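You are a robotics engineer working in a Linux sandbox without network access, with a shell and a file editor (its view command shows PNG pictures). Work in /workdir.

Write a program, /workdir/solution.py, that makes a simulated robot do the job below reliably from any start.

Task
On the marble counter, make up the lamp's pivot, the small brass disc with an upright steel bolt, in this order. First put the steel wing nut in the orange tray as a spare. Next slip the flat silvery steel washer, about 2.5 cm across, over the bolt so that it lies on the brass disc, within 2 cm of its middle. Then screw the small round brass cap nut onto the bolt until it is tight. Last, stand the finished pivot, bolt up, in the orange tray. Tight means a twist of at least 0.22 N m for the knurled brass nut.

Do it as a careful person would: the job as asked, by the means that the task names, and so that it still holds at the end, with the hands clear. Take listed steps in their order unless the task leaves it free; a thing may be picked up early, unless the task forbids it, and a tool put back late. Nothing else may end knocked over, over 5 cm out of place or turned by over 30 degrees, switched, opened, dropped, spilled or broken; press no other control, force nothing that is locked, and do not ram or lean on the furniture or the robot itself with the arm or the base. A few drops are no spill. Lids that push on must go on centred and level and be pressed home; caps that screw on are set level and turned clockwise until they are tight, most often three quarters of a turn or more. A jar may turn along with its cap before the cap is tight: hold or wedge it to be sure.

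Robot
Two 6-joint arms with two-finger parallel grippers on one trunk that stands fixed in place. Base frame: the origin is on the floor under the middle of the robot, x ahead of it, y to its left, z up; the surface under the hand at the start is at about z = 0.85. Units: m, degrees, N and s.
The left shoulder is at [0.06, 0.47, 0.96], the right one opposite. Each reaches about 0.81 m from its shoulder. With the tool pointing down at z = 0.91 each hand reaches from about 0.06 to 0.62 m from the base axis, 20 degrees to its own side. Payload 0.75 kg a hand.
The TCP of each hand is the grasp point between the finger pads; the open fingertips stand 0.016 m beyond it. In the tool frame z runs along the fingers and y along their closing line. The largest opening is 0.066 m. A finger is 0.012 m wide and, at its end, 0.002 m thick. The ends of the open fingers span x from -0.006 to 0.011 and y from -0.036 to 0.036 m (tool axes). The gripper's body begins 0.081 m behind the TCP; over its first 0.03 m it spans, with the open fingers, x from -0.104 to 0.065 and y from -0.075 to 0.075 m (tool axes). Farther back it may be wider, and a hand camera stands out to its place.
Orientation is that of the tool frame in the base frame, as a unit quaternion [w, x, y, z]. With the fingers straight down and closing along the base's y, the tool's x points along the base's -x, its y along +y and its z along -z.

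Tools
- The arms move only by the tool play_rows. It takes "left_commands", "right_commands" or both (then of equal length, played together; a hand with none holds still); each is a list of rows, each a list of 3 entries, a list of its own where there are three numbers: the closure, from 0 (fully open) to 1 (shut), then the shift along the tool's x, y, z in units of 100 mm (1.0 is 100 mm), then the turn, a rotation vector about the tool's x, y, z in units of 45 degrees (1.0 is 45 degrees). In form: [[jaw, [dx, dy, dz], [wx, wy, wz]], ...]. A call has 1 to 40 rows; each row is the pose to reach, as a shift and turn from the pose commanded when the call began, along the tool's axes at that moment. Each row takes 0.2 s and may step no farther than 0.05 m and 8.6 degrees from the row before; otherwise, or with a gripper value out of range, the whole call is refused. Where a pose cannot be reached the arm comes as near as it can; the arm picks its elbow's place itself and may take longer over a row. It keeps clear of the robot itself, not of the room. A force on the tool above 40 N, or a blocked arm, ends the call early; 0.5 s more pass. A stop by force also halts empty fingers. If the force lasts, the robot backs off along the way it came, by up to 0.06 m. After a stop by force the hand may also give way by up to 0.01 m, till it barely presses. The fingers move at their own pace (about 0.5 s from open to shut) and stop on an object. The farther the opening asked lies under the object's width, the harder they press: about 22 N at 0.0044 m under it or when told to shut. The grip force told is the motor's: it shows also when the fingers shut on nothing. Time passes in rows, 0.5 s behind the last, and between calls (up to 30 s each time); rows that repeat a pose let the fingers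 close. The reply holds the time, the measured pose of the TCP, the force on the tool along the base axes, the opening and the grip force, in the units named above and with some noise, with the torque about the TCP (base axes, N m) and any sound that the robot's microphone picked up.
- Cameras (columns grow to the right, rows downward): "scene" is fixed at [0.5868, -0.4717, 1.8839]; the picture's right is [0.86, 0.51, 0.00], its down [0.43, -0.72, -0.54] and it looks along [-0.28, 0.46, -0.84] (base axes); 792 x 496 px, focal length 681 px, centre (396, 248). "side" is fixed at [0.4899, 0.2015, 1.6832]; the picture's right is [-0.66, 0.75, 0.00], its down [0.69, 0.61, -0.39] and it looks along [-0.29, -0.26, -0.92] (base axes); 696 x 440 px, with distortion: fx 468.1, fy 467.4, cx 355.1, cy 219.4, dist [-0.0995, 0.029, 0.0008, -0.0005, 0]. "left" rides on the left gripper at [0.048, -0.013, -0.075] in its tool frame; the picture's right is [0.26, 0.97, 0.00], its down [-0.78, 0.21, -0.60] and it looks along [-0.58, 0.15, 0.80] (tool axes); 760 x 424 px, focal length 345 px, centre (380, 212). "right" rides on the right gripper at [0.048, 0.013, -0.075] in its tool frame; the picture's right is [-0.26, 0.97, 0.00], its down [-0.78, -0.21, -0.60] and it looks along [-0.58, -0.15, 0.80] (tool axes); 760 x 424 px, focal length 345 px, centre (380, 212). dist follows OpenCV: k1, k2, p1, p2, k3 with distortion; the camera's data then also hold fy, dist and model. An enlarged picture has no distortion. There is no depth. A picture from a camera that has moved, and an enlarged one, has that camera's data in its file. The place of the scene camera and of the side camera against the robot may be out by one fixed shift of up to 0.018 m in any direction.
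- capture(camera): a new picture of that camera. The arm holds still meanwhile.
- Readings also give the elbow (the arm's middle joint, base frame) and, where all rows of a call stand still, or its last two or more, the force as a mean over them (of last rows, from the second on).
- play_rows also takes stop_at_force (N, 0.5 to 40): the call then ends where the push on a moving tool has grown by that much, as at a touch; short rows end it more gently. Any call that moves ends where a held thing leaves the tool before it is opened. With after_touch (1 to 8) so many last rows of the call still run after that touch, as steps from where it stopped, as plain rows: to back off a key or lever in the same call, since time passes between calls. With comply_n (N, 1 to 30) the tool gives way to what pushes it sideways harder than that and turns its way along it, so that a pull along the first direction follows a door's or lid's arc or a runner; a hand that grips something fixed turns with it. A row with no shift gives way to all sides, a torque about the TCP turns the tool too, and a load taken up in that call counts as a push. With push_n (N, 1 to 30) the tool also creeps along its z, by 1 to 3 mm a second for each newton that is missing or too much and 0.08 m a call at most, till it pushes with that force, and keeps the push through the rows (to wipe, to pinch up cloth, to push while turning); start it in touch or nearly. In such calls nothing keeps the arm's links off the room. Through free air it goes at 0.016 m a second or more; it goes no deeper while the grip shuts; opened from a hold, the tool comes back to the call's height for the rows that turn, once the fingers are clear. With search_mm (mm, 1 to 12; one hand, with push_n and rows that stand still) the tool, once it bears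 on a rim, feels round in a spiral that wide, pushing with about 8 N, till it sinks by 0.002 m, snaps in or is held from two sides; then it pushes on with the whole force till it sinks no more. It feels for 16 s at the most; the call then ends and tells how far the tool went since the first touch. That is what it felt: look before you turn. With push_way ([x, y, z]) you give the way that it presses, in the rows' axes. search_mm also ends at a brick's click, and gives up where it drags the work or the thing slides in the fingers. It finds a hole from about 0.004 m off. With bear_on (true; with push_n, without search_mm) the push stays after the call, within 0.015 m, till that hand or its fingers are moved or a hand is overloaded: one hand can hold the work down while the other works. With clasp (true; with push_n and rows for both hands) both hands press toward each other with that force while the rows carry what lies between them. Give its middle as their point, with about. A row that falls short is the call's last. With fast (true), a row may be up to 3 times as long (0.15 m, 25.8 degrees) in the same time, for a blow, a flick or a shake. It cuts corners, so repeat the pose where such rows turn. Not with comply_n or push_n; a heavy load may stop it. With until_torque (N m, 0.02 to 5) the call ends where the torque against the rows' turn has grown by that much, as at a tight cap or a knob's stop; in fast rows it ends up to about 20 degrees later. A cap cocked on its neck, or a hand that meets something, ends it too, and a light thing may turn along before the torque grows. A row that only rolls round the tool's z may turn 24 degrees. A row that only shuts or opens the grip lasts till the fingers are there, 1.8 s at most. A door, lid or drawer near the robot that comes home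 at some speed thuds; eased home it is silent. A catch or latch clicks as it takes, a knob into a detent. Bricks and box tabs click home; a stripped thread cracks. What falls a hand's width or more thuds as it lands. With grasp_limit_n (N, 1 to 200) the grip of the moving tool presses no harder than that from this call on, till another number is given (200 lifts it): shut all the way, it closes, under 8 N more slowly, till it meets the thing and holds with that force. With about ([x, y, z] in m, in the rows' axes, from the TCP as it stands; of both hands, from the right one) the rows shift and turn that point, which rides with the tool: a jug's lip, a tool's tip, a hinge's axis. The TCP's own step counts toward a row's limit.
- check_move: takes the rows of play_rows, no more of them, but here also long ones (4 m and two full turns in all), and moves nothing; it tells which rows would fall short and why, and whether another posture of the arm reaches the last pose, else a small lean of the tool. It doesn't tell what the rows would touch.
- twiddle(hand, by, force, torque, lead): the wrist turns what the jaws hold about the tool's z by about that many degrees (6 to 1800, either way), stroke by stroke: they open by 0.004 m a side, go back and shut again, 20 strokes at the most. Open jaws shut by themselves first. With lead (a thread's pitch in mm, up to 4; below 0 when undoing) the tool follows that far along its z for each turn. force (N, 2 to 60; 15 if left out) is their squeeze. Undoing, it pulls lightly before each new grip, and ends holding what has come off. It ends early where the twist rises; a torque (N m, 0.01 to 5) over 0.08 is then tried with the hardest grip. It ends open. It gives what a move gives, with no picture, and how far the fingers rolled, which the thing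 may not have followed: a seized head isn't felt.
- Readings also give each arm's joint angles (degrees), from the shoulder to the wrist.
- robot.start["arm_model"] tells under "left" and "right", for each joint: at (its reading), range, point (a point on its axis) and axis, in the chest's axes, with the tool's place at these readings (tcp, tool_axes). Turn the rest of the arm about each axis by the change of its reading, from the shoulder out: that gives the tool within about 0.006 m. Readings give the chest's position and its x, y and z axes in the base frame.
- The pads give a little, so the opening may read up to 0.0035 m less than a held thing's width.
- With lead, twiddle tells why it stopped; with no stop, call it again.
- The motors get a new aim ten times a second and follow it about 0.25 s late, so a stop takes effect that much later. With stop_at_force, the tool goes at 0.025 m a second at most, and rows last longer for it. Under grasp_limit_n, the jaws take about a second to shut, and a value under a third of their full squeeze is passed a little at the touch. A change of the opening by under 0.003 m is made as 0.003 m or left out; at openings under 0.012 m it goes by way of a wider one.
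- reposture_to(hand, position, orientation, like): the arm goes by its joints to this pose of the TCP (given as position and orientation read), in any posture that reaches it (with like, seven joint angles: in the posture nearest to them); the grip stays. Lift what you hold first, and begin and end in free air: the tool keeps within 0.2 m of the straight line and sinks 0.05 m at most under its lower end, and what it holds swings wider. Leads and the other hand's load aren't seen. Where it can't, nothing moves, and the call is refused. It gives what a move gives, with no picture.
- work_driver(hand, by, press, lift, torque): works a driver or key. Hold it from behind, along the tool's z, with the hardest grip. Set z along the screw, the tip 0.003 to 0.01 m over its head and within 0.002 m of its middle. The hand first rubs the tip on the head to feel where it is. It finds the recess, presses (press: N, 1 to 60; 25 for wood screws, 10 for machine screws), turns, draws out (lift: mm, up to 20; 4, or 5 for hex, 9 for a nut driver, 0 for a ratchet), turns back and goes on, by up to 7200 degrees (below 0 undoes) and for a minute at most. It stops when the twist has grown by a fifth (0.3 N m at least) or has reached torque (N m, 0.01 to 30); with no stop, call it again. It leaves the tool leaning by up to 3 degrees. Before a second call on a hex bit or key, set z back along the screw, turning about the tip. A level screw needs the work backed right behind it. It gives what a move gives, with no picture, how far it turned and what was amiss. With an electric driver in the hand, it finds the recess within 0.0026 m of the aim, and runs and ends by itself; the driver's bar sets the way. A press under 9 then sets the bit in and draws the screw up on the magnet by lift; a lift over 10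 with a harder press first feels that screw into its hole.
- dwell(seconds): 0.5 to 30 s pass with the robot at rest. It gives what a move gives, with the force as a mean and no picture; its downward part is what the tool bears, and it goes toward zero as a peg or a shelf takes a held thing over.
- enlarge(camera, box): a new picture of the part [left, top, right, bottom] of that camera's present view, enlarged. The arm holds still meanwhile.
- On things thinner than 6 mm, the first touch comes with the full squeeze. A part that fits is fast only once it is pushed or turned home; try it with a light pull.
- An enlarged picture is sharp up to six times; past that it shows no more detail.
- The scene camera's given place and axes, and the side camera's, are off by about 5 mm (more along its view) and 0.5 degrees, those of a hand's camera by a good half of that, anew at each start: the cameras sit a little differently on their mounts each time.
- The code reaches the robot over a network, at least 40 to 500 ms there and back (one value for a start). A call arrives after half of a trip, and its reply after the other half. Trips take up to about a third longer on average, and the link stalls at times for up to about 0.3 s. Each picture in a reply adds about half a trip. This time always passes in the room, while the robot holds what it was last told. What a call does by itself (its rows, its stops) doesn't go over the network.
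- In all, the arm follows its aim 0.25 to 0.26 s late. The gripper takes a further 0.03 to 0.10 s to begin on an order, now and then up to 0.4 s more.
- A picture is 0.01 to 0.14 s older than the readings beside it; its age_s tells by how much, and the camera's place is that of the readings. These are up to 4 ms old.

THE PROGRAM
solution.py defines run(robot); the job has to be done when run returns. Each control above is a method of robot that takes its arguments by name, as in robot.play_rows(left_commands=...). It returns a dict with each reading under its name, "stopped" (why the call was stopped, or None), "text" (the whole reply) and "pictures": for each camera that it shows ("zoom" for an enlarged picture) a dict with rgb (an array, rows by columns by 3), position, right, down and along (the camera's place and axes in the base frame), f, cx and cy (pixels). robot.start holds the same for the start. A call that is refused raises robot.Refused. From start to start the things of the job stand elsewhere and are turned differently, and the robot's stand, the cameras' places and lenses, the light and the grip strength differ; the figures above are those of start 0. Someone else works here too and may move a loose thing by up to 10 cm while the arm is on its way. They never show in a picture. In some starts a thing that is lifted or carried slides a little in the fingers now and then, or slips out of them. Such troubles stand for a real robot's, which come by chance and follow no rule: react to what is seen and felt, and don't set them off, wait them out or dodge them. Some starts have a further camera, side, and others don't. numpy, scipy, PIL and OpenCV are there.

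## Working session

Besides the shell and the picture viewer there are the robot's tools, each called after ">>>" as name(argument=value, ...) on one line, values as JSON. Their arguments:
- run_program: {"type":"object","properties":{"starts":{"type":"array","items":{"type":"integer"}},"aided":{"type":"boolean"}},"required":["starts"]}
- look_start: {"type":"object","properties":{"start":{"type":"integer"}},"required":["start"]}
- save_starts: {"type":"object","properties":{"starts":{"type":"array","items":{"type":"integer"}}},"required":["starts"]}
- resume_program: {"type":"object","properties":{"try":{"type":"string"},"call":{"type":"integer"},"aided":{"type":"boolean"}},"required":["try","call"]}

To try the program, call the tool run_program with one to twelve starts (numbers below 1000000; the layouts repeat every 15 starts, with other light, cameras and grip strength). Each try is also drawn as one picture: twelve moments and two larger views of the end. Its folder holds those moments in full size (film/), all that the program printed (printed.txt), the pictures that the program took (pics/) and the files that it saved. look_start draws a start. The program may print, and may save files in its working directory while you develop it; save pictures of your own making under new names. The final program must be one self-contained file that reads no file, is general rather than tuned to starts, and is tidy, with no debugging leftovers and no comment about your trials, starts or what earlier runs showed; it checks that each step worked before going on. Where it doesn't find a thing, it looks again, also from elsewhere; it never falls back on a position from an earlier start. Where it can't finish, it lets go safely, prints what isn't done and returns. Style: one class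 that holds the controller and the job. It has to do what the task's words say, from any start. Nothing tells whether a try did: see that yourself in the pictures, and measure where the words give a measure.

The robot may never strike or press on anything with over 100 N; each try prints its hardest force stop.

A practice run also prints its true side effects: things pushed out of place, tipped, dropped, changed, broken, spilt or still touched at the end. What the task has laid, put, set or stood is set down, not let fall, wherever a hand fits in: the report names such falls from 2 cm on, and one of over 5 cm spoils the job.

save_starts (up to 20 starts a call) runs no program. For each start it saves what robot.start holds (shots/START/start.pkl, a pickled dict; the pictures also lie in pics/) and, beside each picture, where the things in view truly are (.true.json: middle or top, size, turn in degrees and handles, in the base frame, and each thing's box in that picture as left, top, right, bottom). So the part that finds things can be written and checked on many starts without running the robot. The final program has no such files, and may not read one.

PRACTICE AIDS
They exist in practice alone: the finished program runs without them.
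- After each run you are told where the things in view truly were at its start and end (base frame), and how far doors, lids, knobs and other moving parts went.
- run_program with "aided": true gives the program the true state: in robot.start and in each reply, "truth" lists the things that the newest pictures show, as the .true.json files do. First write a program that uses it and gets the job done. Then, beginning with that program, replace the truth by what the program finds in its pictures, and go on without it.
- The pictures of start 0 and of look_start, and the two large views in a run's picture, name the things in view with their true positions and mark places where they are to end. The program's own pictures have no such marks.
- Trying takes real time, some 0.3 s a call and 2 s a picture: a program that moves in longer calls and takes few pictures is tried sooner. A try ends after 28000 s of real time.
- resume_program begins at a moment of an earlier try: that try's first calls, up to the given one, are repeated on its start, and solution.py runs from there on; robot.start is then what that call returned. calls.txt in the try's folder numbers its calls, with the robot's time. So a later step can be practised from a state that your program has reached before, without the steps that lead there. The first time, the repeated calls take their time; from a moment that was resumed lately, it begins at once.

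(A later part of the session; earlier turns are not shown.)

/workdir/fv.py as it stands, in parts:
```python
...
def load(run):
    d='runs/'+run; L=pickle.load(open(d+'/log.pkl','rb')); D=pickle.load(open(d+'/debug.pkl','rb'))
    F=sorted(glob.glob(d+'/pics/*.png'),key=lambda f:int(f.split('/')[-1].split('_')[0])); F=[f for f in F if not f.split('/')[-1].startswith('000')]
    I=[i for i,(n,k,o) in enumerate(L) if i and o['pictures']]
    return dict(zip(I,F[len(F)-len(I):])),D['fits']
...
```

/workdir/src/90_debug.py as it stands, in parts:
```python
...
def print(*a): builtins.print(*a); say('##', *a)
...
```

>>> run_program(starts=[1019,1013,201,202,203,204,205,206,207,208,209,210], aided=true)

```text
start 1019: the program ran to its end; ended at 1571 s after 995 calls; force stops 0; side effects: none; picture: runs/031_start1019/film.png
truly, at the start (base frame, m): wing nut middle [0.279, 0.029, 0.86], turned 155.0 degrees; orange sponge dish middle [0.378, -0.043, 0.861], turned 96.0 degrees; washer middle [0.384, 0.055, 0.851], turned -172.0 degrees; brass pivot disc middle [0.435, 0.116, 0.88], turned 62.0 degrees; orange sponge dish top [0.378, -0.043, 0.853], turned 96.0 degrees; lamp arm middle [0.483, 0.338, 0.882], turned -172.0 degrees; knurled brass nut middle [0.33, 0.2, 0.859], turned -90.0 degrees; lamp arm middle [0.473, 0.418, 0.882], turned -166.0 degrees; two-pin lamp plug middle [0.599, 0.256, 0.857], turned -90.0 degrees; plywood offcut middle [0.303, -0.302, 0.856], turned -90.0 degrees; brass hub cover middle [0.652, 0.362, 0.913], turned -172.0 degrees; long brown board middle [0.681, 0.25, 0.877], turned -75.0 degrees; crumpled clear wrapper middle [0.6, 0.083, 0.854]; white carrier bag middle [0.435, 0.599, 0.877]; black lamp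 lead middle [0.749, 0.295, 0.888]; pale wood strip middle [0.74, 0.185, 0.884], turned -77.0 degrees
truly, at the end (base frame, m): wing nut middle [0.372, -0.007, 0.863], turned 142.0 degrees; orange sponge dish middle [0.378, -0.043, 0.861], turned 96.0 degrees; washer middle [0.38, -0.056, 0.86], turned -41.0 degrees; brass pivot disc middle [0.379, -0.057, 0.884], turned 162.0 degrees; orange sponge dish top [0.378, -0.043, 0.853], turned 96.0 degrees; plywood offcut middle [0.303, -0.302, 0.856], turned -90.0 degrees; lamp arm middle [0.473, 0.418, 0.882], turned -166.0 degrees; lamp arm middle [0.483, 0.338, 0.882], turned -172.0 degrees; white carrier bag middle [0.435, 0.599, 0.877]; knurled brass nut middle [0.379, -0.057, 0.913], turned -177.0 degrees; two-pin lamp plug middle [0.599, 0.256, 0.857], turned -90.0 degrees; brass hub cover middle [0.652, 0.362, 0.913], turned -172.0 degrees; heat gun middle [0.422, 0.7, 0.881], turned -98.0 degrees; heat gun cord middle [0.279, 0.433, 0.585]
Done: find the things.
Done: put the wing nut in the tray.
Done: slip the washer over the bolt.
Twist on the cap nut: 0.27 N m.
Trouble: the cap nut is not surely tight yet.
Twist on the cap nut: 0.29 N m.
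Done: screw the cap nut tight.
Done: stand the pivot in the tray.
Done: see that both stand in the tray.

start 1013: the program ran to its end; ended at 1130 s after 806 calls; force stops 0; side effects: none; picture: runs/031_start1013/film.png
truly, at the start (base frame, m): wing nut middle [0.28, -0.047, 0.86], turned -72.0 degrees; orange sponge dish middle [0.38, -0.07, 0.861], turned 0.0 degrees; washer middle [0.345, 0.008, 0.851], turned -21.0 degrees; brass pivot disc middle [0.372, 0.136, 0.88], turned 90.0 degrees; orange sponge dish top [0.38, -0.07, 0.853], turned 0.0 degrees; knurled brass nut middle [0.33, 0.2, 0.859], turned -90.0 degrees; lamp arm middle [0.483, 0.338, 0.882], turned -172.0 degrees; lamp arm middle [0.473, 0.418, 0.882], turned -166.0 degrees; plywood offcut middle [0.303, -0.302, 0.856], turned -90.0 degrees; two-pin lamp plug middle [0.599, 0.257, 0.857], turned -90.0 degrees; crumpled clear wrapper middle [0.6, 0.083, 0.854]; brass hub cover middle [0.652, 0.362, 0.913], turned -172.0 degrees; long brown board middle [0.681, 0.25, 0.877], turned -75.0 degrees; white carrier bag middle [0.435, 0.599, 0.877]; pale wood strip middle [0.74, 0.185, 0.884], turned -77.0 degrees; wood block middle [0.666, 0.013, 0.861], turned -90.0 degrees
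truly, at the end (base frame, m): wing nut middle [0.348, -0.069, 0.863], turned -90.0 degrees; orange sponge dish middle [0.38, -0.07, 0.861], turned 0.0 degrees; washer middle [0.395, -0.069, 0.86], turned 116.0 degrees; brass pivot disc middle [0.395, -0.069, 0.884], turned -153.0 degrees; orange sponge dish top [0.38, -0.07, 0.853], turned 0.0 degrees; plywood offcut middle [0.303, -0.302, 0.856], turned -90.0 degrees; lamp arm middle [0.473, 0.418, 0.882], turned -166.0 degrees; lamp arm middle [0.483, 0.338, 0.882], turned -172.0 degrees; white carrier bag middle [0.435, 0.599, 0.877]; knurled brass nut middle [0.395, -0.069, 0.913], turned -165.0 degrees; two-pin lamp plug middle [0.599, 0.257, 0.857], turned -90.0 degrees; brass hub cover middle [0.652, 0.362, 0.913], turned -172.0 degrees; heat gun cord middle [0.279, 0.433, 0.585]
truly, parts that move: left cupboard door turns from 0 (shut) to 100 (open) degrees: 2.2 at the start, 2.2 to 2.2 on the way, 2.2 at the end
Done: find the things.
Done: put the wing nut in the tray.
Done: slip the washer over the bolt.
Twist on the cap nut: 0.27 N m.
Trouble: the cap nut is not surely tight yet.
Twist on the cap nut: 0.31 N m.
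Done: screw the cap nut tight.
Trouble: the pivot is not where it was expected.
Done: stand the pivot in the tray.
Done: see that both stand in the tray.

start 201: the program ran to its end; ended at 978 s after 751 calls; force stops 0; side effects: none; picture: runs/031_start201/film.png
truly, at the start (base frame, m): wing nut middle [0.3, 0.063, 0.86], turned -13.0 degrees; orange sponge dish middle [0.413, -0.071, 0.861], turned 72.0 degrees; washer middle [0.284, 0.168, 0.851], turned 144.0 degrees; brass pivot disc middle [0.369, 0.126, 0.88], turned -94.0 degrees; orange sponge dish top [0.413, -0.071, 0.853], turned 72.0 degrees; knurled brass nut middle [0.33, 0.2, 0.859], turned -90.0 degrees; plywood offcut middle [0.303, -0.302, 0.856], turned -90.0 degrees; lamp arm middle [0.483, 0.338, 0.882], turned -172.0 degrees; lamp arm middle [0.473, 0.418, 0.882], turned -166.0 degrees; crumpled clear wrapper middle [0.6, 0.083, 0.854]; two-pin lamp plug middle [0.599, 0.257, 0.857], turned -90.0 degrees; wood block middle [0.666, 0.013, 0.861], turned -90.0 degrees
truly, at the end (base frame, m): wing nut middle [0.422, -0.037, 0.863], turned -62.0 degrees; orange sponge dish middle [0.413, -0.071, 0.861], turned 72.0 degrees; washer middle [0.408, -0.088, 0.86], turned -160.0 degrees; brass pivot disc middle [0.407, -0.088, 0.884], turned -50.0 degrees; orange sponge dish top [0.413, -0.071, 0.853], turned 72.0 degrees; plywood offcut middle [0.303, -0.302, 0.856], turned -90.0 degrees; lamp arm middle [0.473, 0.418, 0.882], turned -166.0 degrees; lamp arm middle [0.483, 0.338, 0.882], turned -172.0 degrees; white carrier bag middle [0.435, 0.599, 0.877]; knurled brass nut middle [0.407, -0.088, 0.913], turned 120.0 degrees; two-pin lamp plug middle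 [0.599, 0.257, 0.857], turned -90.0 degrees; brass hub cover middle [0.652, 0.362, 0.913], turned -172.0 degrees; heat gun middle [0.422, 0.7, 0.881], turned -98.0 degrees; heat gun cord middle [0.279, 0.433, 0.585]
Done: find the things.
Done: put the wing nut in the tray.
Done: slip the washer over the bolt.
Twist on the cap nut: 0.27 N m.
Trouble: the cap nut is not surely tight yet.
Twist on the cap nut: 0.38 N m.
Done: screw the cap nut tight.
Done: stand the pivot in the tray.
Done: see that both stand in the tray.

start 202: the program ran to its end; ended at 1224 s after 790 calls; force stops 0; side effects: none; picture: runs/031_start202/film.png
truly, at the start (base frame, m): wing nut middle [0.286, -0.004, 0.86], turned -164.0 degrees; orange sponge dish middle [0.394, 0.049, 0.861], turned -168.0 degrees; washer middle [0.287, 0.198, 0.851], turned 174.0 degrees; brass pivot disc middle [0.357, 0.166, 0.88], turned -177.0 degrees; orange sponge dish top [0.394, 0.049, 0.853], turned -168.0 degrees; knurled brass nut middle [0.33, 0.25, 0.859], turned -90.0 degrees; lamp arm middle [0.483, 0.388, 0.882], turned -172.0 degrees; lamp arm middle [0.473, 0.468, 0.882], turned -166.0 degrees; plywood offcut middle [0.303, -0.252, 0.856], turned -90.0 degrees; two-pin lamp plug middle [0.599, 0.306, 0.857], turned -90.0 degrees; brass hub cover middle [0.652, 0.412, 0.913], turned -172.0 degrees; white carrier bag middle [0.435, 0.649, 0.877]; long brown board middle [0.681, 0.3, 0.877], turned -75.0 degrees; crumpled clear wrapper middle [0.6, 0.133, 0.854]; wood block middle [0.666, 0.063, 0.861], turned -90.0 degrees; black lamp lead middle [0.749, 0.345, 0.888]
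truly, at the end (base frame, m): wing nut middle [0.363, 0.041, 0.863], turned 102.0 degrees; orange sponge dish middle [0.394, 0.049, 0.861], turned -168.0 degrees; washer middle [0.412, 0.053, 0.86], turned -90.0 degrees; brass pivot disc middle [0.411, 0.053, 0.884], turned -32.0 degrees; orange sponge dish top [0.394, 0.049, 0.853], turned -168.0 degrees; plywood offcut middle [0.303, -0.252, 0.856], turned -90.0 degrees; lamp arm middle [0.483, 0.388, 0.882], turned -172.0 degrees; lamp arm middle [0.473, 0.468, 0.882], turned -166.0 degrees; knurled brass nut middle [0.411, 0.053, 0.912], turned -136.0 degrees; two-pin lamp plug middle [0.599, 0.306, 0.857], turned -90.0 degrees; brass hub cover middle [0.652, 0.412, 0.913], turned -172.0 degrees
truly, parts that move: left cupboard door turns from 0 (shut) to 100 (open) degrees: 2.2 at the start, 2.2 to 2.2 on the way, 2.2 at the end
Done: find the things.
Done: put the wing nut in the tray.
Trouble: the washer is not where it was expected.
Done: slip the washer over the bolt.
Twist on the cap nut: 0.27 N m.
Trouble: the cap nut is not surely tight yet.
Twist on the cap nut: 0.30 N m.
Done: screw the cap nut tight.
Done: stand the pivot in the tray.
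Done: see that both stand in the tray.

start 203: the program ran to its end; ended at 1327 s after 1066 calls; force stops 2, the hardest at 40 N; side effects: none; picture: runs/031_start203/film.png
truly, at the start (base frame, m): wing nut middle [0.28, -0.047, 0.86], turned -72.0 degrees; orange sponge dish middle [0.38, -0.07, 0.861], turned 0.0 degrees; washer middle [0.345, 0.008, 0.851], turned -21.0 degrees; brass pivot disc middle [0.372, 0.136, 0.88], turned 90.0 degrees; orange sponge dish top [0.38, -0.07, 0.853], turned 0.0 degrees; knurled brass nut middle [0.33, 0.2, 0.859], turned -90.0 degrees; plywood offcut middle [0.303, -0.302, 0.856], turned -90.0 degrees; lamp arm middle [0.483, 0.338, 0.882], turned -172.0 degrees; lamp arm middle [0.473, 0.418, 0.882], turned -166.0 degrees; two-pin lamp plug middle [0.599, 0.257, 0.857], turned -90.0 degrees; crumpled clear wrapper middle [0.6, 0.083, 0.854]; wood block middle [0.666, 0.013, 0.861], turned -90.0 degrees; brass hub cover middle [0.652, 0.362, 0.913], turned -172.0 degrees; long brown board middle [0.681, 0.25, 0.877], turned -75.0 degrees
truly, at the end (base frame, m): wing nut middle [0.348, -0.072, 0.863], turned -90.0 degrees; orange sponge dish middle [0.38, -0.07, 0.861], turned 0.0 degrees; washer middle [0.395, -0.07, 0.86], turned -157.0 degrees; brass pivot disc middle [0.395, -0.07, 0.884], turned -70.0 degrees; orange sponge dish top [0.38, -0.07, 0.853], turned 0.0 degrees; plywood offcut middle [0.303, -0.302, 0.856], turned -90.0 degrees; lamp arm middle [0.473, 0.418, 0.882], turned -166.0 degrees; lamp arm middle [0.483, 0.338, 0.882], turned -172.0 degrees; white carrier bag middle [0.435, 0.599, 0.877]; knurled brass nut middle [0.395, -0.07, 0.912], turned 103.0 degrees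; two-pin lamp plug middle [0.599, 0.257, 0.857], turned -90.0 degrees; brass hub cover middle [0.652, 0.362, 0.913], turned -172.0 degrees; heat gun middle [0.422, 0.7, 0.881], turned -98.0 degrees; heat gun cord middle [0.279, 0.433, 0.585]
truly, parts that move: left cupboard door turns from 0 (shut) to 100 (open) degrees: 2.2 at the start, 2.2 to 2.2 on the way, 2.2 at the end
Done: find the things.
Done: put the wing nut in the tray.
Done: slip the washer over the bolt.
Twist on the cap nut: 0.27 N m.
Trouble: the cap nut is not surely tight yet.
Twist on the cap nut: 0.40 N m.
Done: screw the cap nut tight.
Trouble: the left hand was stopped.
Trouble: the left hand was stopped.
Trouble: row 1 steps farther than a row can; nothing moved.
Trouble: row 1 steps farther than a row can; nothing moved.
Done: stand the pivot in the tray.
Done: see that both stand in the tray.

start 204: the program ran to its end; ended at 1536 s after 1040 calls; force stops 0; side effects: none; picture: runs/031_start204/film.png
truly, at the start (base frame, m): wing nut middle [0.275, -0.109, 0.86], turned 11.0 degrees; orange sponge dish middle [0.418, -0.081, 0.861], turned 96.0 degrees; washer middle [0.387, 0.215, 0.851], turned -64.0 degrees; brass pivot disc middle [0.355, 0.101, 0.88], turned -11.0 degrees; orange sponge dish top [0.418, -0.081, 0.853], turned 96.0 degrees; knurled brass nut middle [0.33, 0.2, 0.859], turned -90.0 degrees; lamp arm middle [0.483, 0.338, 0.882], turned -172.0 degrees; plywood offcut middle [0.303, -0.302, 0.856], turned -90.0 degrees; lamp arm middle [0.473, 0.418, 0.882], turned -166.0 degrees; two-pin lamp plug middle [0.599, 0.257, 0.857], turned -90.0 degrees; crumpled clear wrapper middle [0.6, 0.083, 0.854]; long brown board middle [0.681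, 0.25, 0.877], turned -75.0 degrees; brass hub cover middle [0.652, 0.362, 0.913], turned -172.0 degrees; wood block middle [0.666, 0.013, 0.861], turned -90.0 degrees
truly, at the end (base frame, m): wing nut middle [0.424, -0.115, 0.863], turned 7.0 degrees; orange sponge dish middle [0.418, -0.081, 0.861], turned 96.0 degrees; washer middle [0.416, -0.065, 0.86], turned -17.0 degrees; brass pivot disc middle [0.414, -0.065, 0.884], turned 64.0 degrees; orange sponge dish top [0.418, -0.081, 0.853], turned 96.0 degrees; plywood offcut middle [0.303, -0.302, 0.856], turned -90.0 degrees; lamp arm middle [0.473, 0.418, 0.882], turned -166.0 degrees; lamp arm middle [0.483, 0.338, 0.882], turned -172.0 degrees; white carrier bag middle [0.435, 0.599, 0.877]; knurled brass nut middle [0.414, -0.065, 0.912], turned 176.0 degrees; two-pin lamp plug middle [0.599, 0.257, 0.857], turned -90.0 degrees; brass hub cover middle [0.652, 0.362, 0.913], turned -172.0 degrees; heat gun middle [0.422, 0.7, 0.881], turned -98.0 degrees; heat gun cord middle [0.279, 0.433, 0.585]
Done: find the things.
Trouble: the wing nut is not where it was expected.
Done: put the wing nut in the tray.
Done: slip the washer over the bolt.
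Twist on the cap nut: 0.27 N m.
Trouble: the cap nut is not surely tight yet.
Twist on the cap nut: 0.36 N m.
Done: screw the cap nut tight.
Done: stand the pivot in the tray.
Done: see that both stand in the tray.

start 205: the program ran to its end; ended at 1173 s after 886 calls; force stops 0; side effects: none; picture: runs/031_start205/film.png
truly, at the start (base frame, m): wing nut middle [0.469, 0.02, 0.86], turned -163.0 degrees; orange sponge dish middle [0.362, -0.136, 0.861], turned 95.0 degrees; washer middle [0.327, 0.099, 0.851], turned -135.0 degrees; brass pivot disc middle [0.454, 0.099, 0.88], turned -40.0 degrees; orange sponge dish top [0.362, -0.136, 0.853], turned 95.0 degrees; knurled brass nut middle [0.38, 0.15, 0.859], turned -90.0 degrees; lamp arm middle [0.533, 0.288, 0.882], turned -172.0 degrees; plywood offcut middle [0.353, -0.352, 0.856], turned -90.0 degrees; lamp arm middle [0.523, 0.368, 0.882], turned -166.0 degrees; two-pin lamp plug middle [0.649, 0.206, 0.857], turned -90.0 degrees; crumpled clear wrapper middle [0.65, 0.033, 0.854]; brass hub cover middle [0.702, 0.312, 0.913], turned -172.0 degrees
truly, at the end (base frame, m): wing nut middle [0.366, -0.171, 0.863], turned 50.0 degrees; orange sponge dish middle [0.362, -0.136, 0.861], turned 95.0 degrees; washer middle [0.362, -0.118, 0.86], turned -66.0 degrees; brass pivot disc middle [0.36, -0.118, 0.884], turned 13.0 degrees; orange sponge dish top [0.362, -0.136, 0.853], turned 95.0 degrees; plywood offcut middle [0.353, -0.352, 0.856], turned -90.0 degrees; knurled brass nut middle [0.36, -0.118, 0.912], turned 128.0 degrees; white carrier bag middle [0.485, 0.549, 0.877]; lamp arm middle [0.523, 0.368, 0.882], turned -166.0 degrees; lamp arm middle [0.533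, 0.288, 0.882], turned -172.0 degrees; heat gun middle [0.472, 0.65, 0.881], turned -98.0 degrees; heat gun cord middle [0.329, 0.383, 0.585]
truly, parts that move: left cupboard door turns from 0 (shut) to 100 (open) degrees: 2.2 at the start, 2.2 to 2.2 on the way, 2.2 at the end
Done: find the things.
Done: put the wing nut in the tray.
Done: slip the washer over the bolt.
Twist on the cap nut: 0.27 N m.
Trouble: the cap nut is not surely tight yet.
Twist on the cap nut: 0.45 N m.
Done: screw the cap nut tight.
Done: stand the pivot in the tray.
Done: see that both stand in the tray.

start 206: the program ran to its end; ended at 1196 s after 918 calls; force stops 0; side effects: none; picture: runs/031_start206/film.png
truly, at the start (base frame, m): wing nut middle [0.274, 0.145, 0.86], turned -133.0 degrees; orange sponge dish middle [0.361, -0.093, 0.861], turned 9.0 degrees; washer middle [0.315, 0.085, 0.851], turned 63.0 degrees; brass pivot disc middle [0.401, 0.062, 0.88], turned 8.0 degrees; orange sponge dish top [0.361, -0.093, 0.853], turned 9.0 degrees; knurled brass nut middle [0.33, 0.2, 0.859], turned -90.0 degrees; plywood offcut middle [0.303, -0.302, 0.856], turned -90.0 degrees; lamp arm middle [0.483, 0.338, 0.882], turned -172.0 degrees; lamp arm middle [0.473, 0.418, 0.882], turned -166.0 degrees; two-pin lamp plug middle [0.599, 0.257, 0.857], turned -90.0 degrees; crumpled clear wrapper middle [0.6, 0.083, 0.854]; brass hub cover middle [0.652, 0.362, 0.913], turned -172.0 degrees; long brown board middle [0.681, 0.25, 0.877], turned -75.0 degrees
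truly, at the end (base frame, m): wing nut middle [0.397, -0.086, 0.863], turned -126.0 degrees; orange sponge dish middle [0.361, -0.093, 0.861], turned 9.0 degrees; washer middle [0.342, -0.097, 0.86], turned 179.0 degrees; brass pivot disc middle [0.341, -0.098, 0.884], turned 108.0 degrees; orange sponge dish top [0.361, -0.093, 0.853], turned 9.0 degrees; plywood offcut middle [0.303, -0.302, 0.856], turned -90.0 degrees; lamp arm middle [0.473, 0.418, 0.882], turned -166.0 degrees; lamp arm middle [0.483, 0.338, 0.882], turned -172.0 degrees; knurled brass nut middle [0.341, -0.098, 0.912], turned 169.0 degrees; white carrier bag middle [0.435, 0.599, 0.877]; two-pin lamp plug middle [0.599, 0.257, 0.857], turned -90.0 degrees; brass hub cover middle [0.652, 0.362, 0.913], turned -172.0 degrees; heat gun middle [0.422, 0.7, 0.881], turned -98.0 degrees; heat gun cord middle [0.279, 0.433, 0.585]
Done: find the things.
Done: put the wing nut in the tray.
Done: slip the washer over the bolt.
Twist on the cap nut: 0.27 N m.
Trouble: the cap nut is not surely tight yet.
Twist on the cap nut: 0.32 N m.
Done: screw the cap nut tight.
Done: stand the pivot in the tray.
Done: see that both stand in the tray.

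start 207: the program ran to its end; ended at 1074 s after 810 calls; force stops 0; side effects: none; picture: runs/031_start207/film.png
truly, at the start (base frame, m): wing nut middle [0.335, 0.047, 0.86], turned 123.0 degrees; orange sponge dish middle [0.412, -0.104, 0.861], turned -177.0 degrees; washer middle [0.284, 0.095, 0.851], turned 66.0 degrees; brass pivot disc middle [0.36, 0.127, 0.88], turned 122.0 degrees; orange sponge dish top [0.412, -0.104, 0.853], turned -177.0 degrees; knurled brass nut middle [0.33, 0.2, 0.859], turned -90.0 degrees; plywood offcut middle [0.303, -0.302, 0.856], turned -90.0 degrees; lamp arm middle [0.483, 0.338, 0.882], turned -172.0 degrees; lamp arm middle [0.473, 0.418, 0.882], turned -166.0 degrees; two-pin lamp plug middle [0.599, 0.256, 0.857], turned -90.0 degrees; crumpled clear wrapper middle [0.6, 0.083, 0.854]; brass hub cover middle [0.652, 0.362, 0.913], turned -172.0 degrees; long brown board middle [0.681, 0.25, 0.877], turned -75.0 degrees; wood block middle [0.666, 0.013, 0.861], turned -90.0 degrees
truly, at the end (base frame, m): wing nut middle [0.379, -0.105, 0.863], turned 48.0 degrees; orange sponge dish middle [0.412, -0.104, 0.861], turned -177.0 degrees; washer middle [0.428, -0.104, 0.86], turned 124.0 degrees; brass pivot disc middle [0.427, -0.103, 0.884], turned 163.0 degrees; orange sponge dish top [0.412, -0.104, 0.853], turned -177.0 degrees; plywood offcut middle [0.303, -0.302, 0.856], turned -90.0 degrees; lamp arm middle [0.473, 0.418, 0.882], turned -166.0 degrees; lamp arm middle [0.483, 0.338, 0.882], turned -172.0 degrees; white carrier bag middle [0.435, 0.599, 0.877]; knurled brass nut middle [0.427, -0.103, 0.912], turned 111.0 degrees; two-pin lamp plug middle [0.599, 0.256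, 0.857], turned -90.0 degrees; brass hub cover middle [0.652, 0.362, 0.913], turned -172.0 degrees; heat gun middle [0.422, 0.7, 0.881], turned -98.0 degrees; heat gun cord middle [0.279, 0.433, 0.585]
Done: find the things.
Done: put the wing nut in the tray.
Done: slip the washer over the bolt.
Twist on the cap nut: 0.27 N m.
Trouble: the cap nut is not surely tight yet.
Twist on the cap nut: 0.41 N m.
Done: screw the cap nut tight.
Done: stand the pivot in the tray.
Done: see that both stand in the tray.

start 208: the program ran to its end; ended at 1341 s after 989 calls; force stops 0; side effects: none; picture: runs/031_start208/film.png
truly, at the start (base frame, m): wing nut middle [0.27, 0.162, 0.86], turned 109.0 degrees; orange sponge dish middle [0.38, -0.039, 0.861], turned -94.0 degrees; washer middle [0.265, 0.094, 0.851], turned 12.0 degrees; brass pivot disc middle [0.344, 0.123, 0.88], turned -33.0 degrees; orange sponge dish top [0.38, -0.039, 0.853], turned -94.0 degrees; knurled brass nut middle [0.33, 0.25, 0.859], turned -90.0 degrees; lamp arm middle [0.483, 0.388, 0.882], turned -172.0 degrees; lamp arm middle [0.473, 0.468, 0.882], turned -166.0 degrees; plywood offcut middle [0.303, -0.252, 0.856], turned -90.0 degrees; two-pin lamp plug middle [0.599, 0.306, 0.857], turned -90.0 degrees; brass hub cover middle [0.652, 0.412, 0.913], turned -172.0 degrees; long brown board middle [0.681, 0.3, 0.877], turned -75.0 degrees; crumpled clear wrapper middle [0.6, 0.133, 0.854]; white carrier bag middle [0.435, 0.649, 0.877]; pale wood strip middle [0.74, 0.235, 0.884], turned -77.0 degrees; black lamp lead middle [0.749, 0.345, 0.888]
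truly, at the end (base frame, m): wing nut middle [0.385, -0.008, 0.863], turned 131.0 degrees; orange sponge dish middle [0.38, -0.039, 0.861], turned -94.0 degrees; washer middle [0.376, -0.053, 0.86], turned 116.0 degrees; brass pivot disc middle [0.375, -0.054, 0.884], turned 55.0 degrees; orange sponge dish top [0.38, -0.039, 0.853], turned -94.0 degrees; plywood offcut middle [0.303, -0.252, 0.856], turned -90.0 degrees; lamp arm middle [0.483, 0.388, 0.882], turned -172.0 degrees; lamp arm middle [0.473, 0.468, 0.882], turned -166.0 degrees; knurled brass nut middle [0.375, -0.054, 0.912], turned -171.0 degrees; white carrier bag middle [0.435, 0.649, 0.877]; brass hub cover middle [0.652, 0.412, 0.913], turned -172.0 degrees
Done: find the things.
Done: put the wing nut in the tray.
Done: slip the washer over the bolt.
Trouble: the pivot is not where it was expected.
Twist on the cap nut: 0.27 N m.
Trouble: the cap nut is not surely tight yet.
Twist on the cap nut: 0.34 N m.
Done: screw the cap nut tight.
Done: stand the pivot in the tray.
Done: see that both stand in the tray.

start 209: the program ran to its end; ended at 1418 s after 1040 calls; force stops 0; side effects: none; picture: runs/031_start209/film.png
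truly, at the start (base frame, m): wing nut middle [0.279, 0.029, 0.86], turned 155.0 degrees; orange sponge dish middle [0.378, -0.043, 0.861], turned 96.0 degrees; washer middle [0.384, 0.055, 0.851], turned -172.0 degrees; brass pivot disc middle [0.435, 0.116, 0.88], turned 62.0 degrees; orange sponge dish top [0.378, -0.043, 0.853], turned 96.0 degrees; knurled brass nut middle [0.33, 0.2, 0.859], turned -90.0 degrees; plywood offcut middle [0.303, -0.302, 0.856], turned -90.0 degrees; lamp arm middle [0.483, 0.338, 0.882], turned -172.0 degrees; lamp arm middle [0.473, 0.418, 0.882], turned -166.0 degrees; two-pin lamp plug middle [0.599, 0.257, 0.857], turned -90.0 degrees; crumpled clear wrapper middle [0.6, 0.083, 0.854]; wood block middle [0.666, 0.013, 0.861], turned -90.0 degrees; brass hub cover middle [0.652, 0.362, 0.913], turned -172.0 degrees
truly, at the end (base frame, m): wing nut middle [0.374, -0.01, 0.863], turned 141.0 degrees; orange sponge dish middle [0.378, -0.042, 0.861], turned 96.0 degrees; washer middle [0.378, -0.057, 0.86], turned -74.0 degrees; brass pivot disc middle [0.377, -0.057, 0.884], turned 135.0 degrees; orange sponge dish top [0.378, -0.042, 0.853], turned 96.0 degrees; plywood offcut middle [0.303, -0.302, 0.856], turned -90.0 degrees; lamp arm middle [0.473, 0.418, 0.882], turned -166.0 degrees; lamp arm middle [0.483, 0.338, 0.882], turned -172.0 degrees; white carrier bag middle [0.435, 0.599, 0.877]; knurled brass nut middle [0.377, -0.057, 0.912], turned 147.0 degrees; two-pin lamp plug middle [0.599, 0.257, 0.857], turned -90.0 degrees; brass hub cover middle [0.652, 0.362, 0.913], turned -172.0 degrees; heat gun middle [0.422, 0.7, 0.881], turned -98.0 degrees; heat gun cord middle [0.279, 0.433, 0.585]
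Done: find the things.
Done: put the wing nut in the tray.
Trouble: the washer caught on something on its way down.
Trouble: the washer caught on something on its way down.
Done: slip the washer over the bolt.
Twist on the cap nut: 0.27 N m.
Trouble: the cap nut is not surely tight yet.
Twist on the cap nut: 0.44 N m.
Done: screw the cap nut tight.
Done: stand the pivot in the tray.
Done: see that both stand in the tray.

start 210: the program ran to its end; ended at 1199 s after 869 calls; force stops 0; side effects: none; picture: runs/031_start210/film.png
truly, at the start (base frame, m): wing nut middle [0.332, 0.106, 0.86], turned 119.0 degrees; orange sponge dish middle [0.351, -0.04, 0.861], turned 51.0 degrees; washer middle [0.429, 0.06, 0.851], turned 166.0 degrees; brass pivot disc middle [0.451, 0.174, 0.88], turned 18.0 degrees; orange sponge dish top [0.351, -0.04, 0.853], turned 51.0 degrees; knurled brass nut middle [0.38, 0.2, 0.859], turned -90.0 degrees; lamp arm middle [0.533, 0.338, 0.882], turned -172.0 degrees; lamp arm middle [0.523, 0.418, 0.882], turned -166.0 degrees; plywood offcut middle [0.353, -0.302, 0.856], turned -90.0 degrees; two-pin lamp plug middle [0.649, 0.256, 0.857], turned -90.0 degrees; crumpled clear wrapper middle [0.65, 0.083, 0.854]; brass hub cover middle [0.702, 0.362, 0.913], turned -172.0 degrees; long brown board middle [0.731, 0.25, 0.877], turned -75.0 degrees; white carrier bag middle [0.485, 0.599, 0.877]
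truly, at the end (base frame, m): wing nut middle [0.371, -0.011, 0.863], turned 141.0 degrees; orange sponge dish middle [0.351, -0.04, 0.861], turned 51.0 degrees; washer middle [0.342, -0.051, 0.86], turned 173.0 degrees; brass pivot disc middle [0.34, -0.052, 0.884], turned 24.0 degrees; orange sponge dish top [0.351, -0.04, 0.853], turned 51.0 degrees; plywood offcut middle [0.353, -0.302, 0.856], turned -90.0 degrees; lamp arm middle [0.523, 0.418, 0.882], turned -166.0 degrees; lamp arm middle [0.533, 0.338, 0.882], turned -172.0 degrees; knurled brass nut middle [0.34, -0.052, 0.912], turned 84.0 degrees; white carrier bag middle [0.485, 0.599, 0.877]; heat gun middle [0.472, 0.7, 0.881], turned -98.0 degrees
Done: find the things.
Done: put the wing nut in the tray.
Done: slip the washer over the bolt.
Twist on the cap nut: 0.27 N m.
Trouble: the cap nut is not surely tight yet.
Twist on the cap nut: 0.40 N m.
Done: screw the cap nut tight.
Done: stand the pivot in the tray.
Done: see that both stand in the tray.
```

```bash
cd /workdir && f=runs/031_start203/out.txt; n=$(grep -n "Done: screw" $f | cut -d: -f1); tail -n +$n $f | grep -v "^[0-9]* *sight " | cut -c1-190 | sed -n 14,85p
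```

```text
742  > stow_wing_nut  t1841
745   travel x3 L tips(251.5 380.2 161.4) z(-0.3 -0.3) r-24 lag(-2 -0 -1) F(11 -7 3) w44.1 
748   travel x3 R tips(312.8 -70.8 112.8) z(0.4 0.6) r-58 lag(4 1 -3) F(-10 -18 -6) w66.1 
752  > pick pivot left t1859
757   travel x5 R tips(252.7 -377.9 159.1) z(-0.1 0.7) r-25 lag(-3 -2 1) F(10 6 3) w66.1 
759   travel x2 L tips(358.6 153.6 112.3) z(13.9 -14.1) r-2 lag(4 -2 -1) F(-8 11 -2) w44.1 
764   settle x2 miss(-0.6 0.6 -2.1) L tips(368.1 145.6 83.1) z(14.2 -14.4) r-2 lag(-0 2 -7) F(0 -2 5) w44.1
771   settle x4 miss(1.5 -1.2 1.9) L tips(371.6 141.7 56.1) z(13.6 -13.8) r-2 lag(3 -0 -2) F(-7 7 -1) w44.1
776   settle x2 miss(0.4 0.2 -0.8) L tips(376.4 136.8 52.8) z(14.4 -14.7) r-2 lag(3 -0 -3) F(-6 5 4) w44.1
778   lower x2 miss(-0.7 -0.3 2.0) L tips(377.2 137.4 47.3) z(14.1 -14.1) r-2 lag(2 -0 -2) F(-8 9 -1) w44.1 
781   settle x3 miss(-0.7 0.0 -1.1) L tips(377.4 136.9 53.1) z(14.4 -14.6) r-2 lag(0 -2 11) F(7 -6 -5) w44.1
786   lower x5 miss(1.9 -0.0 2.7) L tips(374.6 137.2 46.7) z(13.8 -14.1) r-2 lag(2 -1 -4) F(-6 8 -0) w44.1 
789   settle x3 miss(0.4 0.2 -1.3) L tips(376.3 136.7 53.3) z(14.6 -14.5) r-2 lag(4 -2 11) F(-1 1 -8) w44.1
794   lower x5 miss(-0.2 -0.2 0.1) L tips(376.7 137.4 49.2) z(14.1 -14.2) r-2 lag(2 -1 -4) F(-9 8 -0) w44.1 
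796   lower x2 miss(-0.7 0.3 1.7) L tips(376.9 137.2 44.3) z(13.7 -13.9) r-2 lag(2 -1 -3) F(-8 9 -1) w44.1 
797   set_opening x1 L tips(376.4 137.0 44.0) z(13.5 -13.9) r-2 lag(2 -0 -3) F(-2 2 3) w26.1 grip33
797  > put left tray t1922
803   travel x6 L tips(394.7 -70.5 88.5) z(10.8 -18.5) r1 lag(2 -3 -1) F(-13 21 -3) w26.1 piv@(392 -66 74) t2 y-67
805   sight_hold x0 q0.65/0.59 hold(22.1 0.5 56.0) up(-20.3 0.0) piv@(392 -67 74) t2 y-67
807   settle x2 miss(0.7 0.6 -0.8) L tips(396.6 -75.8 75.0) z(9.7 -18.2) r4 lag(3 0 -1) F(-1 2 2) w26.1
809   sight_hold x0 q0.64/0.60 hold(22.0 0.5 56.0) up(-20.1 0.0) piv@(395 -72 61) t1 y-69
811   !! play_rows stopped in row 3 (left hand): the force on the tool passed its limit at 40 N (the readings are from after the stop); the commanded pose is now the measured one
811   settle x2 miss(-2.6 -0.6 -0.3) L tips(399.4 -74.2 72.5) z(10.2 -18.0) r3 lag(0 0 0) F(-3 6 -2) w26.1
811 ## Trouble: the left hand was stopped.
811 > clear_hands  t1962
811  > put left t1962
817   travel x6 L tips(374.7 137.7 64.0) z(14.1 -14.9) r-1 lag(3 -2 10) F(12 -13 -2) w26.1 piv@(373 140 50) t1 y-53
819   sight_hold x0 q0.67/0.61 hold(22.4 0.3 56.0) up(-20.8 0.0) piv@(373 140 50) t1 y-53
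822   settle x3 miss(0.3 -1.4 1.8) L tips(377.5 138.3 50.6) z(14.9 -14.4) r-3 lag(1 -3 -4) F(-7 9 -1) w26.1
824   sight_hold x0 q0.68/0.62 hold(21.8 0.8 56.7) up(-20.4 0.0) piv@(374 140 37) t1 y-52
826   settle x2 miss(0.7 -0.7 -0.5) L tips(376.9 136.9 51.4) z(14.7 -14.3) r-3 lag(2 -4 -4) F(-5 6 1) w26.1
828   lower x2 miss(0.9 1.4 -0.2) L tips(376.5 135.1 48.4) z(14.4 -14.5) r-3 lag(2 -2 -6) F(-3 3 0) w26.1 piv@(373 138 34) t1 y-52
833   settle x5 miss(-0.0 0.3 -0.7) L tips(377.6 136.0 51.5) z(14.8 -15.2) r-2 lag(3 0 -5) F(-5 4 2) w26.1
835   lower x2 miss(-0.4 -0.8 -0.8) L tips(377.8 137.3 48.9) z(14.8 -14.7) r-2 lag(2 -1 -6) F(-1 2 3) w26.1 piv@(374 140 35) t1 y-52
837   lower x2 miss(-0.2 -0.9 0.4) L tips(377.2 137.7 44.4) z(14.4 -14.4) r-2 lag(2 -1 -6) F(-6 8 1) w26.1 piv@(373 141 30) t1 y-52
838   set_opening x1 L tips(377.6 137.7 44.4) z(14.5 -14.3) r-2 lag(2 -1 -6) F(4 -4 2) w44.1 grip0
840   travel x2 L tips(360.0 155.1 106.1) z(14.8 -15.4) r-2 lag(3 -3 5) F(12 -12 2) w44.1 
843 > stow_pivot  t2035
843  > stow_wing_nut  t2035
846   travel x3 L tips(247.5 379.9 157.2) z(0.2 -1.2) r-24 lag(3 -0 3) F(8 -4 2) w44.1 
849   travel x3 R tips(321.3 -71.8 110.7) z(0.0 0.2) r-57 lag(-4 1 -2) F(-11 -19 -6) w66.1 
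853  > pick pivot left t2053
857   travel x4 R tips(251.6 -377.8 159.9) z(-0.2 0.7) r-25 lag(-2 -2 0) F(10 6 4) w66.1 
859   travel x2 L tips(358.8 159.0 114.8) z(14.2 -14.7) r-2 lag(4 -7 -4) F(-9 11 -2) w44.1 
865   settle x3 miss(-0.3 1.8 -0.9) L tips(368.3 145.4 82.0) z(14.2 -14.3) r-2 lag(2 1 -7) F(1 -4 4) w44.1
872   settle x4 miss(0.5 -1.0 1.6) L tips(372.9 142.4 56.5) z(13.7 -13.8) r-2 lag(4 -3 -3) F(-9 9 -2) w44.1
878   settle x3 miss(-0.2 0.5 0.2) L tips(377.4 137.3 51.9) z(14.3 -14.4) r-2 lag(4 -1 -4) F(-5 4 1) w44.1
880   lower x2 miss(-2.7 0.2 0.4) L tips(379.7 137.9 48.9) z(14.6 -14.2) r-2 lag(2 -1 -6) F(-4 6 2) w44.1 
889   settle x9 miss(0.9 -0.2 1.0) L tips(376.3 138.0 51.1) z(14.3 -14.5) r-2 lag(5 -3 -3) F(-8 8 1) w44.1
891   lower x2 miss(0.0 0.4 -0.8) L tips(376.9 137.7 50.2) z(14.3 -14.2) r-2 lag(4 -2 -6) F(-6 6 2) w44.1 
893   lower x2 miss(-0.4 0.6 0.9) L tips(377.0 137.8 45.2) z(13.9 -13.8) r-2 lag(4 -2 -5) F(-6 7 2) w44.1 
894   set_opening x1 L tips(377.1 137.7 45.0) z(13.9 -13.8) r-2 lag(4 -2 -5) F(-11 11 0) w26.1 grip33
894  > put left tray t2114
900   travel x6 L tips(394.7 -67.5 92.1) z(10.8 -18.9) r1 lag(3 -6 -4) F(-16 26 -6) w26.1 piv@(392 -63 77) t2 y-67
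902   sight_hold x0 q0.67/0.60 hold(23.0 0.4 56.3) up(-20.4 0.0) piv@(392 -64 77) t2 y-67
905   settle x3 miss(1.1 0.9 -0.7) L tips(396.0 -74.6 75.4) z(9.9 -17.8) r3 lag(3 -2 -6) F(-9 15 -2) w26.1
907   sight_hold x0 q0.66/0.60 hold(22.8 0.5 56.9) up(-20.2 0.0) piv@(394 -71 60) t1 y-68
914   !! play_rows stopped in row 3 (left hand): the force on the tool passed its limit at 40 N (the readings are from after the stop); the commanded pose is now the measured one
914   settle x7 miss(-1.5 0.2 -11.8) L tips(400.3 -74.6 85.1) z(11.0 -18.8) r2 lag(0 0 0) F(-15 25 -6) w26.1
914 ## Trouble: the left hand was stopped.
914 > clear_hands  t2168
914  > put left t2168
919   travel x5 L tips(375.4 133.1 63.8) z(13.9 -14.5) r-1 lag(3 3 11) F(12 -14 -2) w26.1 piv@(373 136 49) t0 y-53
921   sight_hold x0 q0.66/0.61 hold(23.6 0.2 56.3) up(-21.0 0.0) piv@(373 136 49) t0 y-53
923   settle x2 miss(-0.5 0.2 -2.0) L tips(378.9 136.2 55.1) z(14.6 -14.9) r-2 lag(1 3 -4) F(3 -2 5) w26.1
925   sight_hold x0 q0.68/0.60 hold(22.3 0.8 57.8) up(-20.3 0.0) piv@(375 139 40) t1 y-53
928   settle x3 miss(0.0 -1.2 1.1) L tips(377.7 137.3 50.9) z(14.7 -14.5) r-3 lag(-0 1 -4) F(3 -1 5) w26.1
929   lower x1 miss(0.5 -1.2 -0.4) L tips(377.0 137.6 49.7) z(14.7 -14.5) r-3 lag(0 1 -4) F(3 -2 5) w26.1 piv@(373 140 35) t1 y-52
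930   lower x1 miss(-0.1 -1.4 -0.8) L tips(377.2 138.2 46.8) z(14.5 -14.2) r-3 lag(-0 0 -4) F(1 1 4) w26.1 piv@(373 141 32) t1 y-53
931   set_opening x1 L tips(376.4 138.1 46.7) z(14.4 -14.3) r-2 lag(1 0 -4) F(-2 1 -3) w44.1 grip0
933   travel x2 L tips(361.4 151.6 101.6) z(14.6 -15.0) r-2 lag(1 1 9) F(12 -12 1) w44.1 
936 > stow_pivot  t2231
```

```bash
cd /workdir && cat src/25_chain.py
```

```text
# ---------------------------------------------------------------- room and reach
# A bulk is a list of boxes in mm: the spans along x, y and z, and a radius added round the sides.

BULKS = {
    "tray": [(-62, 62, 36, 42, 0, 22, 0), (-62, 62, -42, -36, 0, 22, 0),
             (56, 62, -42, 42, 0, 22, 0), (-62, -56, -42, 42, 0, 22, 0)],
    "pivot": [(0, 0, 0, 0, 0, 5, 33.5), (0, 0, 0, 0, 0, 60, 6)],
    "cap nut": [(0, 0, 0, 0, 0, 19, 14)],
    "washer": [(0, 0, 0, 0, 0, 3, 12)],
    "wing nut": [(0, 0, 0, 0, 0, 9, 7), (-17, 17, 0, 0, 3, 19, 2)],
}


def hand_bulk(hand, opening):
    """The rail, body, wrist, the two cameras with their stalks, and the fingers, in the tool frame."""
    camera = -13 if hand == "left" else 13
    boxes = [(-20, 20, -75, 75, -98, -74), (-38, 30, -18, 18, -135, -80), (-30, 30, -30, 30, -220, -135),
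             (-104, -63, -22, 22, -112, -90), (-112, -38, -22, 22, -137, -105),
             (20, 65, camera - 9, camera + 9, -89, -66)]
    for z in range(16, -74, -10):
        thick, wide = min(4 + 0.44 * (16 - z), 26), min(7 + 0.33 * (16 - z), 28)
        boxes += [(2 - wide, 2 + wide, y, y + thick, z - 10, z) for y in (opening / 2 / MM, -opening / 2 / MM - thick)]
    return [box + (0,) for box in boxes]


@functools.lru_cache(maxsize=None)
def hand_points(hand, opening):
    return MM * np.vstack([list(itertools.product(*(np.linspace(low, high, int(high - low) // 14 + 2)
                                                    for low, high in np.reshape(box[:6], (3, 2)))))
                           for box in hand_bulk(hand, opening)])


def room(points, bulk, frame):
    """The least distance from points to a bulk that stands at a frame."""
    boxes = np.array(bulk) * MM
    local = carry(np.linalg.inv(frame), points)[:, None]
    beyond = np.maximum(np.maximum(boxes[:, 0:6:2] - local, local - boxes[:, 1:6:2]), 0)
    return np.hypot(np.maximum(np.hypot(beyond[..., 0], beyond[..., 1]) - boxes[:, 6], 0), beyond[..., 2]).min()


def unit(vector):
    return vector / (np.linalg.norm(vector) + 1e-12)


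def arccos(cosine):
    return np.degrees(np.arccos(np.clip(cosine, -1, 1)))


def heading(vector):
    return np.degrees(np.arctan2(vector[1], vector[0]))


def arm_of(start, hand):
    """The shoulder's place and the lengths of the upper arm, the forearm and the hand."""
    model = start["arm_model"][hand]
    joints = np.array([model["point"][1], model["point"][3], model["point"][5], model["tcp"]])
    return joints[0] + start["chest position"], np.linalg.norm(np.diff(joints, axis=0), axis=1)


def posture(arm, tool):
    """How an arm stands for a read tool pose: its angles, and its joints as point, axis and stiffness."""
    shoulder, (upper, lower, hand) = arm
    wrist = tool[:3, 3] - hand * tool[:3, 2]
    span = np.linalg.norm(wrist - shoulder)
    across = unit(np.cross(UP, wrist - shoulder))
    rise = arccos((upper ** 2 + span ** 2 - lower ** 2) / (2 * upper * span))
    elbow = shoulder + upper * turn(-rise * across) @ unit(wrist - shoulder)
    forearm = unit(wrist - elbow)
    hinge = unit(np.cross(forearm, tool[:3, 2]))
    return {"lift": 90 - arccos((elbow - shoulder)[2] / upper),
            "bend": arccos((span ** 2 - upper ** 2 - lower ** 2) / (2 * upper * lower)),
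            "swivel": arccos(hinge @ across),
            "flex": arccos(forearm @ tool[:3, 2]),
            "roll": heading([hinge @ tool[:3, 1], hinge @ tool[:3, 0]]),
            "joints": [(shoulder, across, 265), (elbow, across, 227), (wrist, forearm, 10.4), (wrist, hinge, 37)]}


def swung(arm, tool, angle):
    """A read tool pose turned upward about the shoulder."""
    shoulder, across, _ = posture(arm, tool)["joints"][0]
    swing = turn(-angle * across)
    return pose(swing, shoulder - swing @ shoulder) @ tool


def raised(arm, tool, height):
    """A read tool pose lifted by the shoulder alone."""
    return swung(arm, tool, np.degrees(height / np.linalg.norm((tool[:3, 3] - arm[0])[:2])))


def sag(arm, tool):
    """By about how many degrees the shoulder trails its aim while it lifts the arm."""
    return 3.2 * np.linalg.norm((tool[:3, 3] - arm[0])[:2])


# ---------------------------------------------------------------- grips

# The pads' point of contact (x, and depth behind the tips), its height on the thing, the opening
# around and on the thing, all in mm; and the steepest lean of the hand in degrees.
GRIPS = {
    "wing nut": SimpleNamespace(x=2.8, depth=3.0, height=5.0, opening=25, width=12.0, lean=40),
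    "washer": SimpleNamespace(x=2.8, depth=1.2, height=1.2, opening=38, width=22.6, lean=20),
    "cap nut": SimpleNamespace(x=0.8, depth=4.0, height=5.5, opening=44, width=26.6, lean=40),
    "pivot": SimpleNamespace(x=2.0, depth=10.0, height=54.0, opening=44, width=26.6, lean=40),
}


def grip_on(name, lean=0):
    """A thing's pose in the tool frame when a hand that leans so far grips it."""
    grip, axes = GRIPS[name], pointing(0, lean)
    pad = np.array([grip.x + 2 * np.sign(lean), 0, 16 - grip.depth])
    height = grip.height + 3 * np.sin(np.radians(abs(lean)))
    return np.linalg.inv(pose(axes, (height * UP - axes @ pad) * MM))
```

```bash
cd /workdir && f=runs/031_start203/out.txt; grep -n -B9 "row 1 steps" $f | cut -c1-190 | head -34; python3 - <<'E'
import pickle,glob,numpy as np
rows=[]
for d in sorted(glob.glob('runs/031_*')+glob.glob('runs/027_*')):
    L=pickle.load(open(d+'/log.pkl','rb')); m={'left':180,'right':180}
    for t,k,o in L:
        if t!='play_rows': continue
        h='left' if 'left_commands' in k else 'right'
        b=o[h+'_joint angles'][3]; rows.append((b,np.linalg.norm(o[h+'_wrist_force'])))
        if len(k[h+'_commands'])<=3: m[h]=min(m[h],b)
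    print(d[5:],int(d.split('start')[1])%15,m, end=' ; ')
r=np.array(rows);print()
for lo in range(20,80,4):
    s=r[(r[:,0]>=lo)&(r[:,0]<lo+4),1]
    if len(s): print(lo,len(s),np.percentile(s,[50,95,100]).round(0))
E
```

```text
424-1014   lower x2 miss(-0.5 0.9 0.1) L tips(397.7 -75.9 68.9) z(9.9 -19.0) r5 lag(-1 1 -5) F(5 -7 5) w26.1 piv@(396 -73 54) t1 y-70
425-1017   settle x3 miss(0.3 -0.3 -0.5) L tips(397.1 -74.9 74.0) z(9.9 -18.7) r5 lag(1 -1 -0) F(-19 29 -7) w26.1
426-1019   lower x2 miss(-0.4 0.9 1.0) L tips(397.6 -75.9 68.0) z(9.7 -18.5) r5 lag(0 0 1) F(-18 28 -6) w26.1 piv@(396 -72 53) t1 y-70
427-1022   settle x3 miss(0.0 0.3 -0.2) L tips(397.4 -75.6 73.7) z(9.9 -18.8) r5 lag(0 1 25) F(22 -34 4) w26.1
428-1023   lower x1 miss(1.1 -1.4 19.9) L tips(396.2 -73.6 49.1) z(8.8 -16.9) r5 lag(1 0 14) F(-2 3 4) w26.1 piv@(395 -70 34) t1 y-70
429-1023   lower x0 miss(0.9 -1.1 14.4) L tips(396.2 -73.6 49.1) z(8.8 -16.9) r5 lag(1 0 14) F(-2 3 4) w26.1 piv@(395 -70 34) t1 y-70
430-1023   lower x0 miss(0.9 -1.1 -0.6) L tips(396.2 -73.6 49.1) z(8.8 -16.9) r5 lag(1 0 14) F(-2 3 4) w26.1 piv@(395 -70 34) t1 y-70
431-1024   set_opening x1 L tips(396.3 -73.5 48.9) z(8.8 -16.8) r5 lag(1 0 14) F(7 -12 2) w44.1 grip0
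432-1027   travel x3 L tips(388.6 -63.8 82.0) z(7.8 -15.4) r4 lag(-1 7 39) F(20 -33 4) w44.1 
433:1027 ## Trouble: row 1 steps farther than a row can; nothing moved.
434-1027 > clear_hands  t2441
435-1027 > stow_pivot  t2441
436-1027  > stow_wing_nut  t2441
437-1028   travel x1 L tips(390.4 -66.9 82.5) z(8.8 -17.0) r4 lag(-2 4 39) F(17 -27 4) w44.1 
438:1028 ## Trouble: row 1 steps farther than a row can; nothing moved.
027_start45 0 {'left': 49.9, 'right': 43.2} ; 027_start46 1 {'left': 41.7, 'right': 44.1} ; 027_start47 2 {'left': 46.3, 'right': 39.2} ; 027_start48 3 {'left': 48.1, 'right': 53.6} ; 027_start49 4 {'left': 40.7, 'right': 54.0} ; 027_start50 5 {'left': 46.8, 'right': 53.5} ; 027_start51 6 {'left': 34.1, 'right': 49.1} ; 027_start52 7 {'left': 41.1, 'right': 53.6} ; 027_start54 9 {'left': 72.1, 'right': 40.8} ; 027_start56 11 {'left': 38.9, 'right': 51.8} ; 027_start57 12 {'left': 53.5, 'right': 40.1} ; 027_start59 14 {'left': 49.2, 'right': 39.2} ; 031_start1013 8 {'left': 37.8, 'right': 54.5} ; 031_start1019 14 {'left': 47.8, 'right': 39.3} ; 031_start201 6 {'left': 45.5, 'right': 39.8} ; 031_start202 7 {'left': 41.3, 'right': 52.6} ; 031_start203 8 {'left': 34.4, 'right': 54.2} ; 031_start204 9 {'left': 73.1, 'right': 44.5} ; 031_start205 10 {'left': 42.0, 'right': 51.4} ; 031_start206 11 {'left': 50.3, 'right': 52.7} ; 031_start207 12 {'left': 54.7, 'right': 37.7} ; 031_start208 13 {'left': 47.2, 'right': 37.9} ; 031_start209 14 {'left': 48.1, 'right': 41.3} ; 031_start210 0 {'left': 49.8, 'right': 52.7} ; 
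28 1 [35. 35. 35.]
32 9 [36. 38. 39.]
36 96 [24. 38. 41.]
40 135 [22. 36. 39.]
44 180 [23. 34. 39.]
48 466 [16. 33. 35.]
52 654 [15. 31. 34.]
56 1029 [12. 28. 33.]
60 630 [13. 27. 30.]
64 941 [10. 25. 28.]
68 427 [10. 24. 27.]
72 840 [11. 23. 27.]
76 511 [11. 23. 26.]
```

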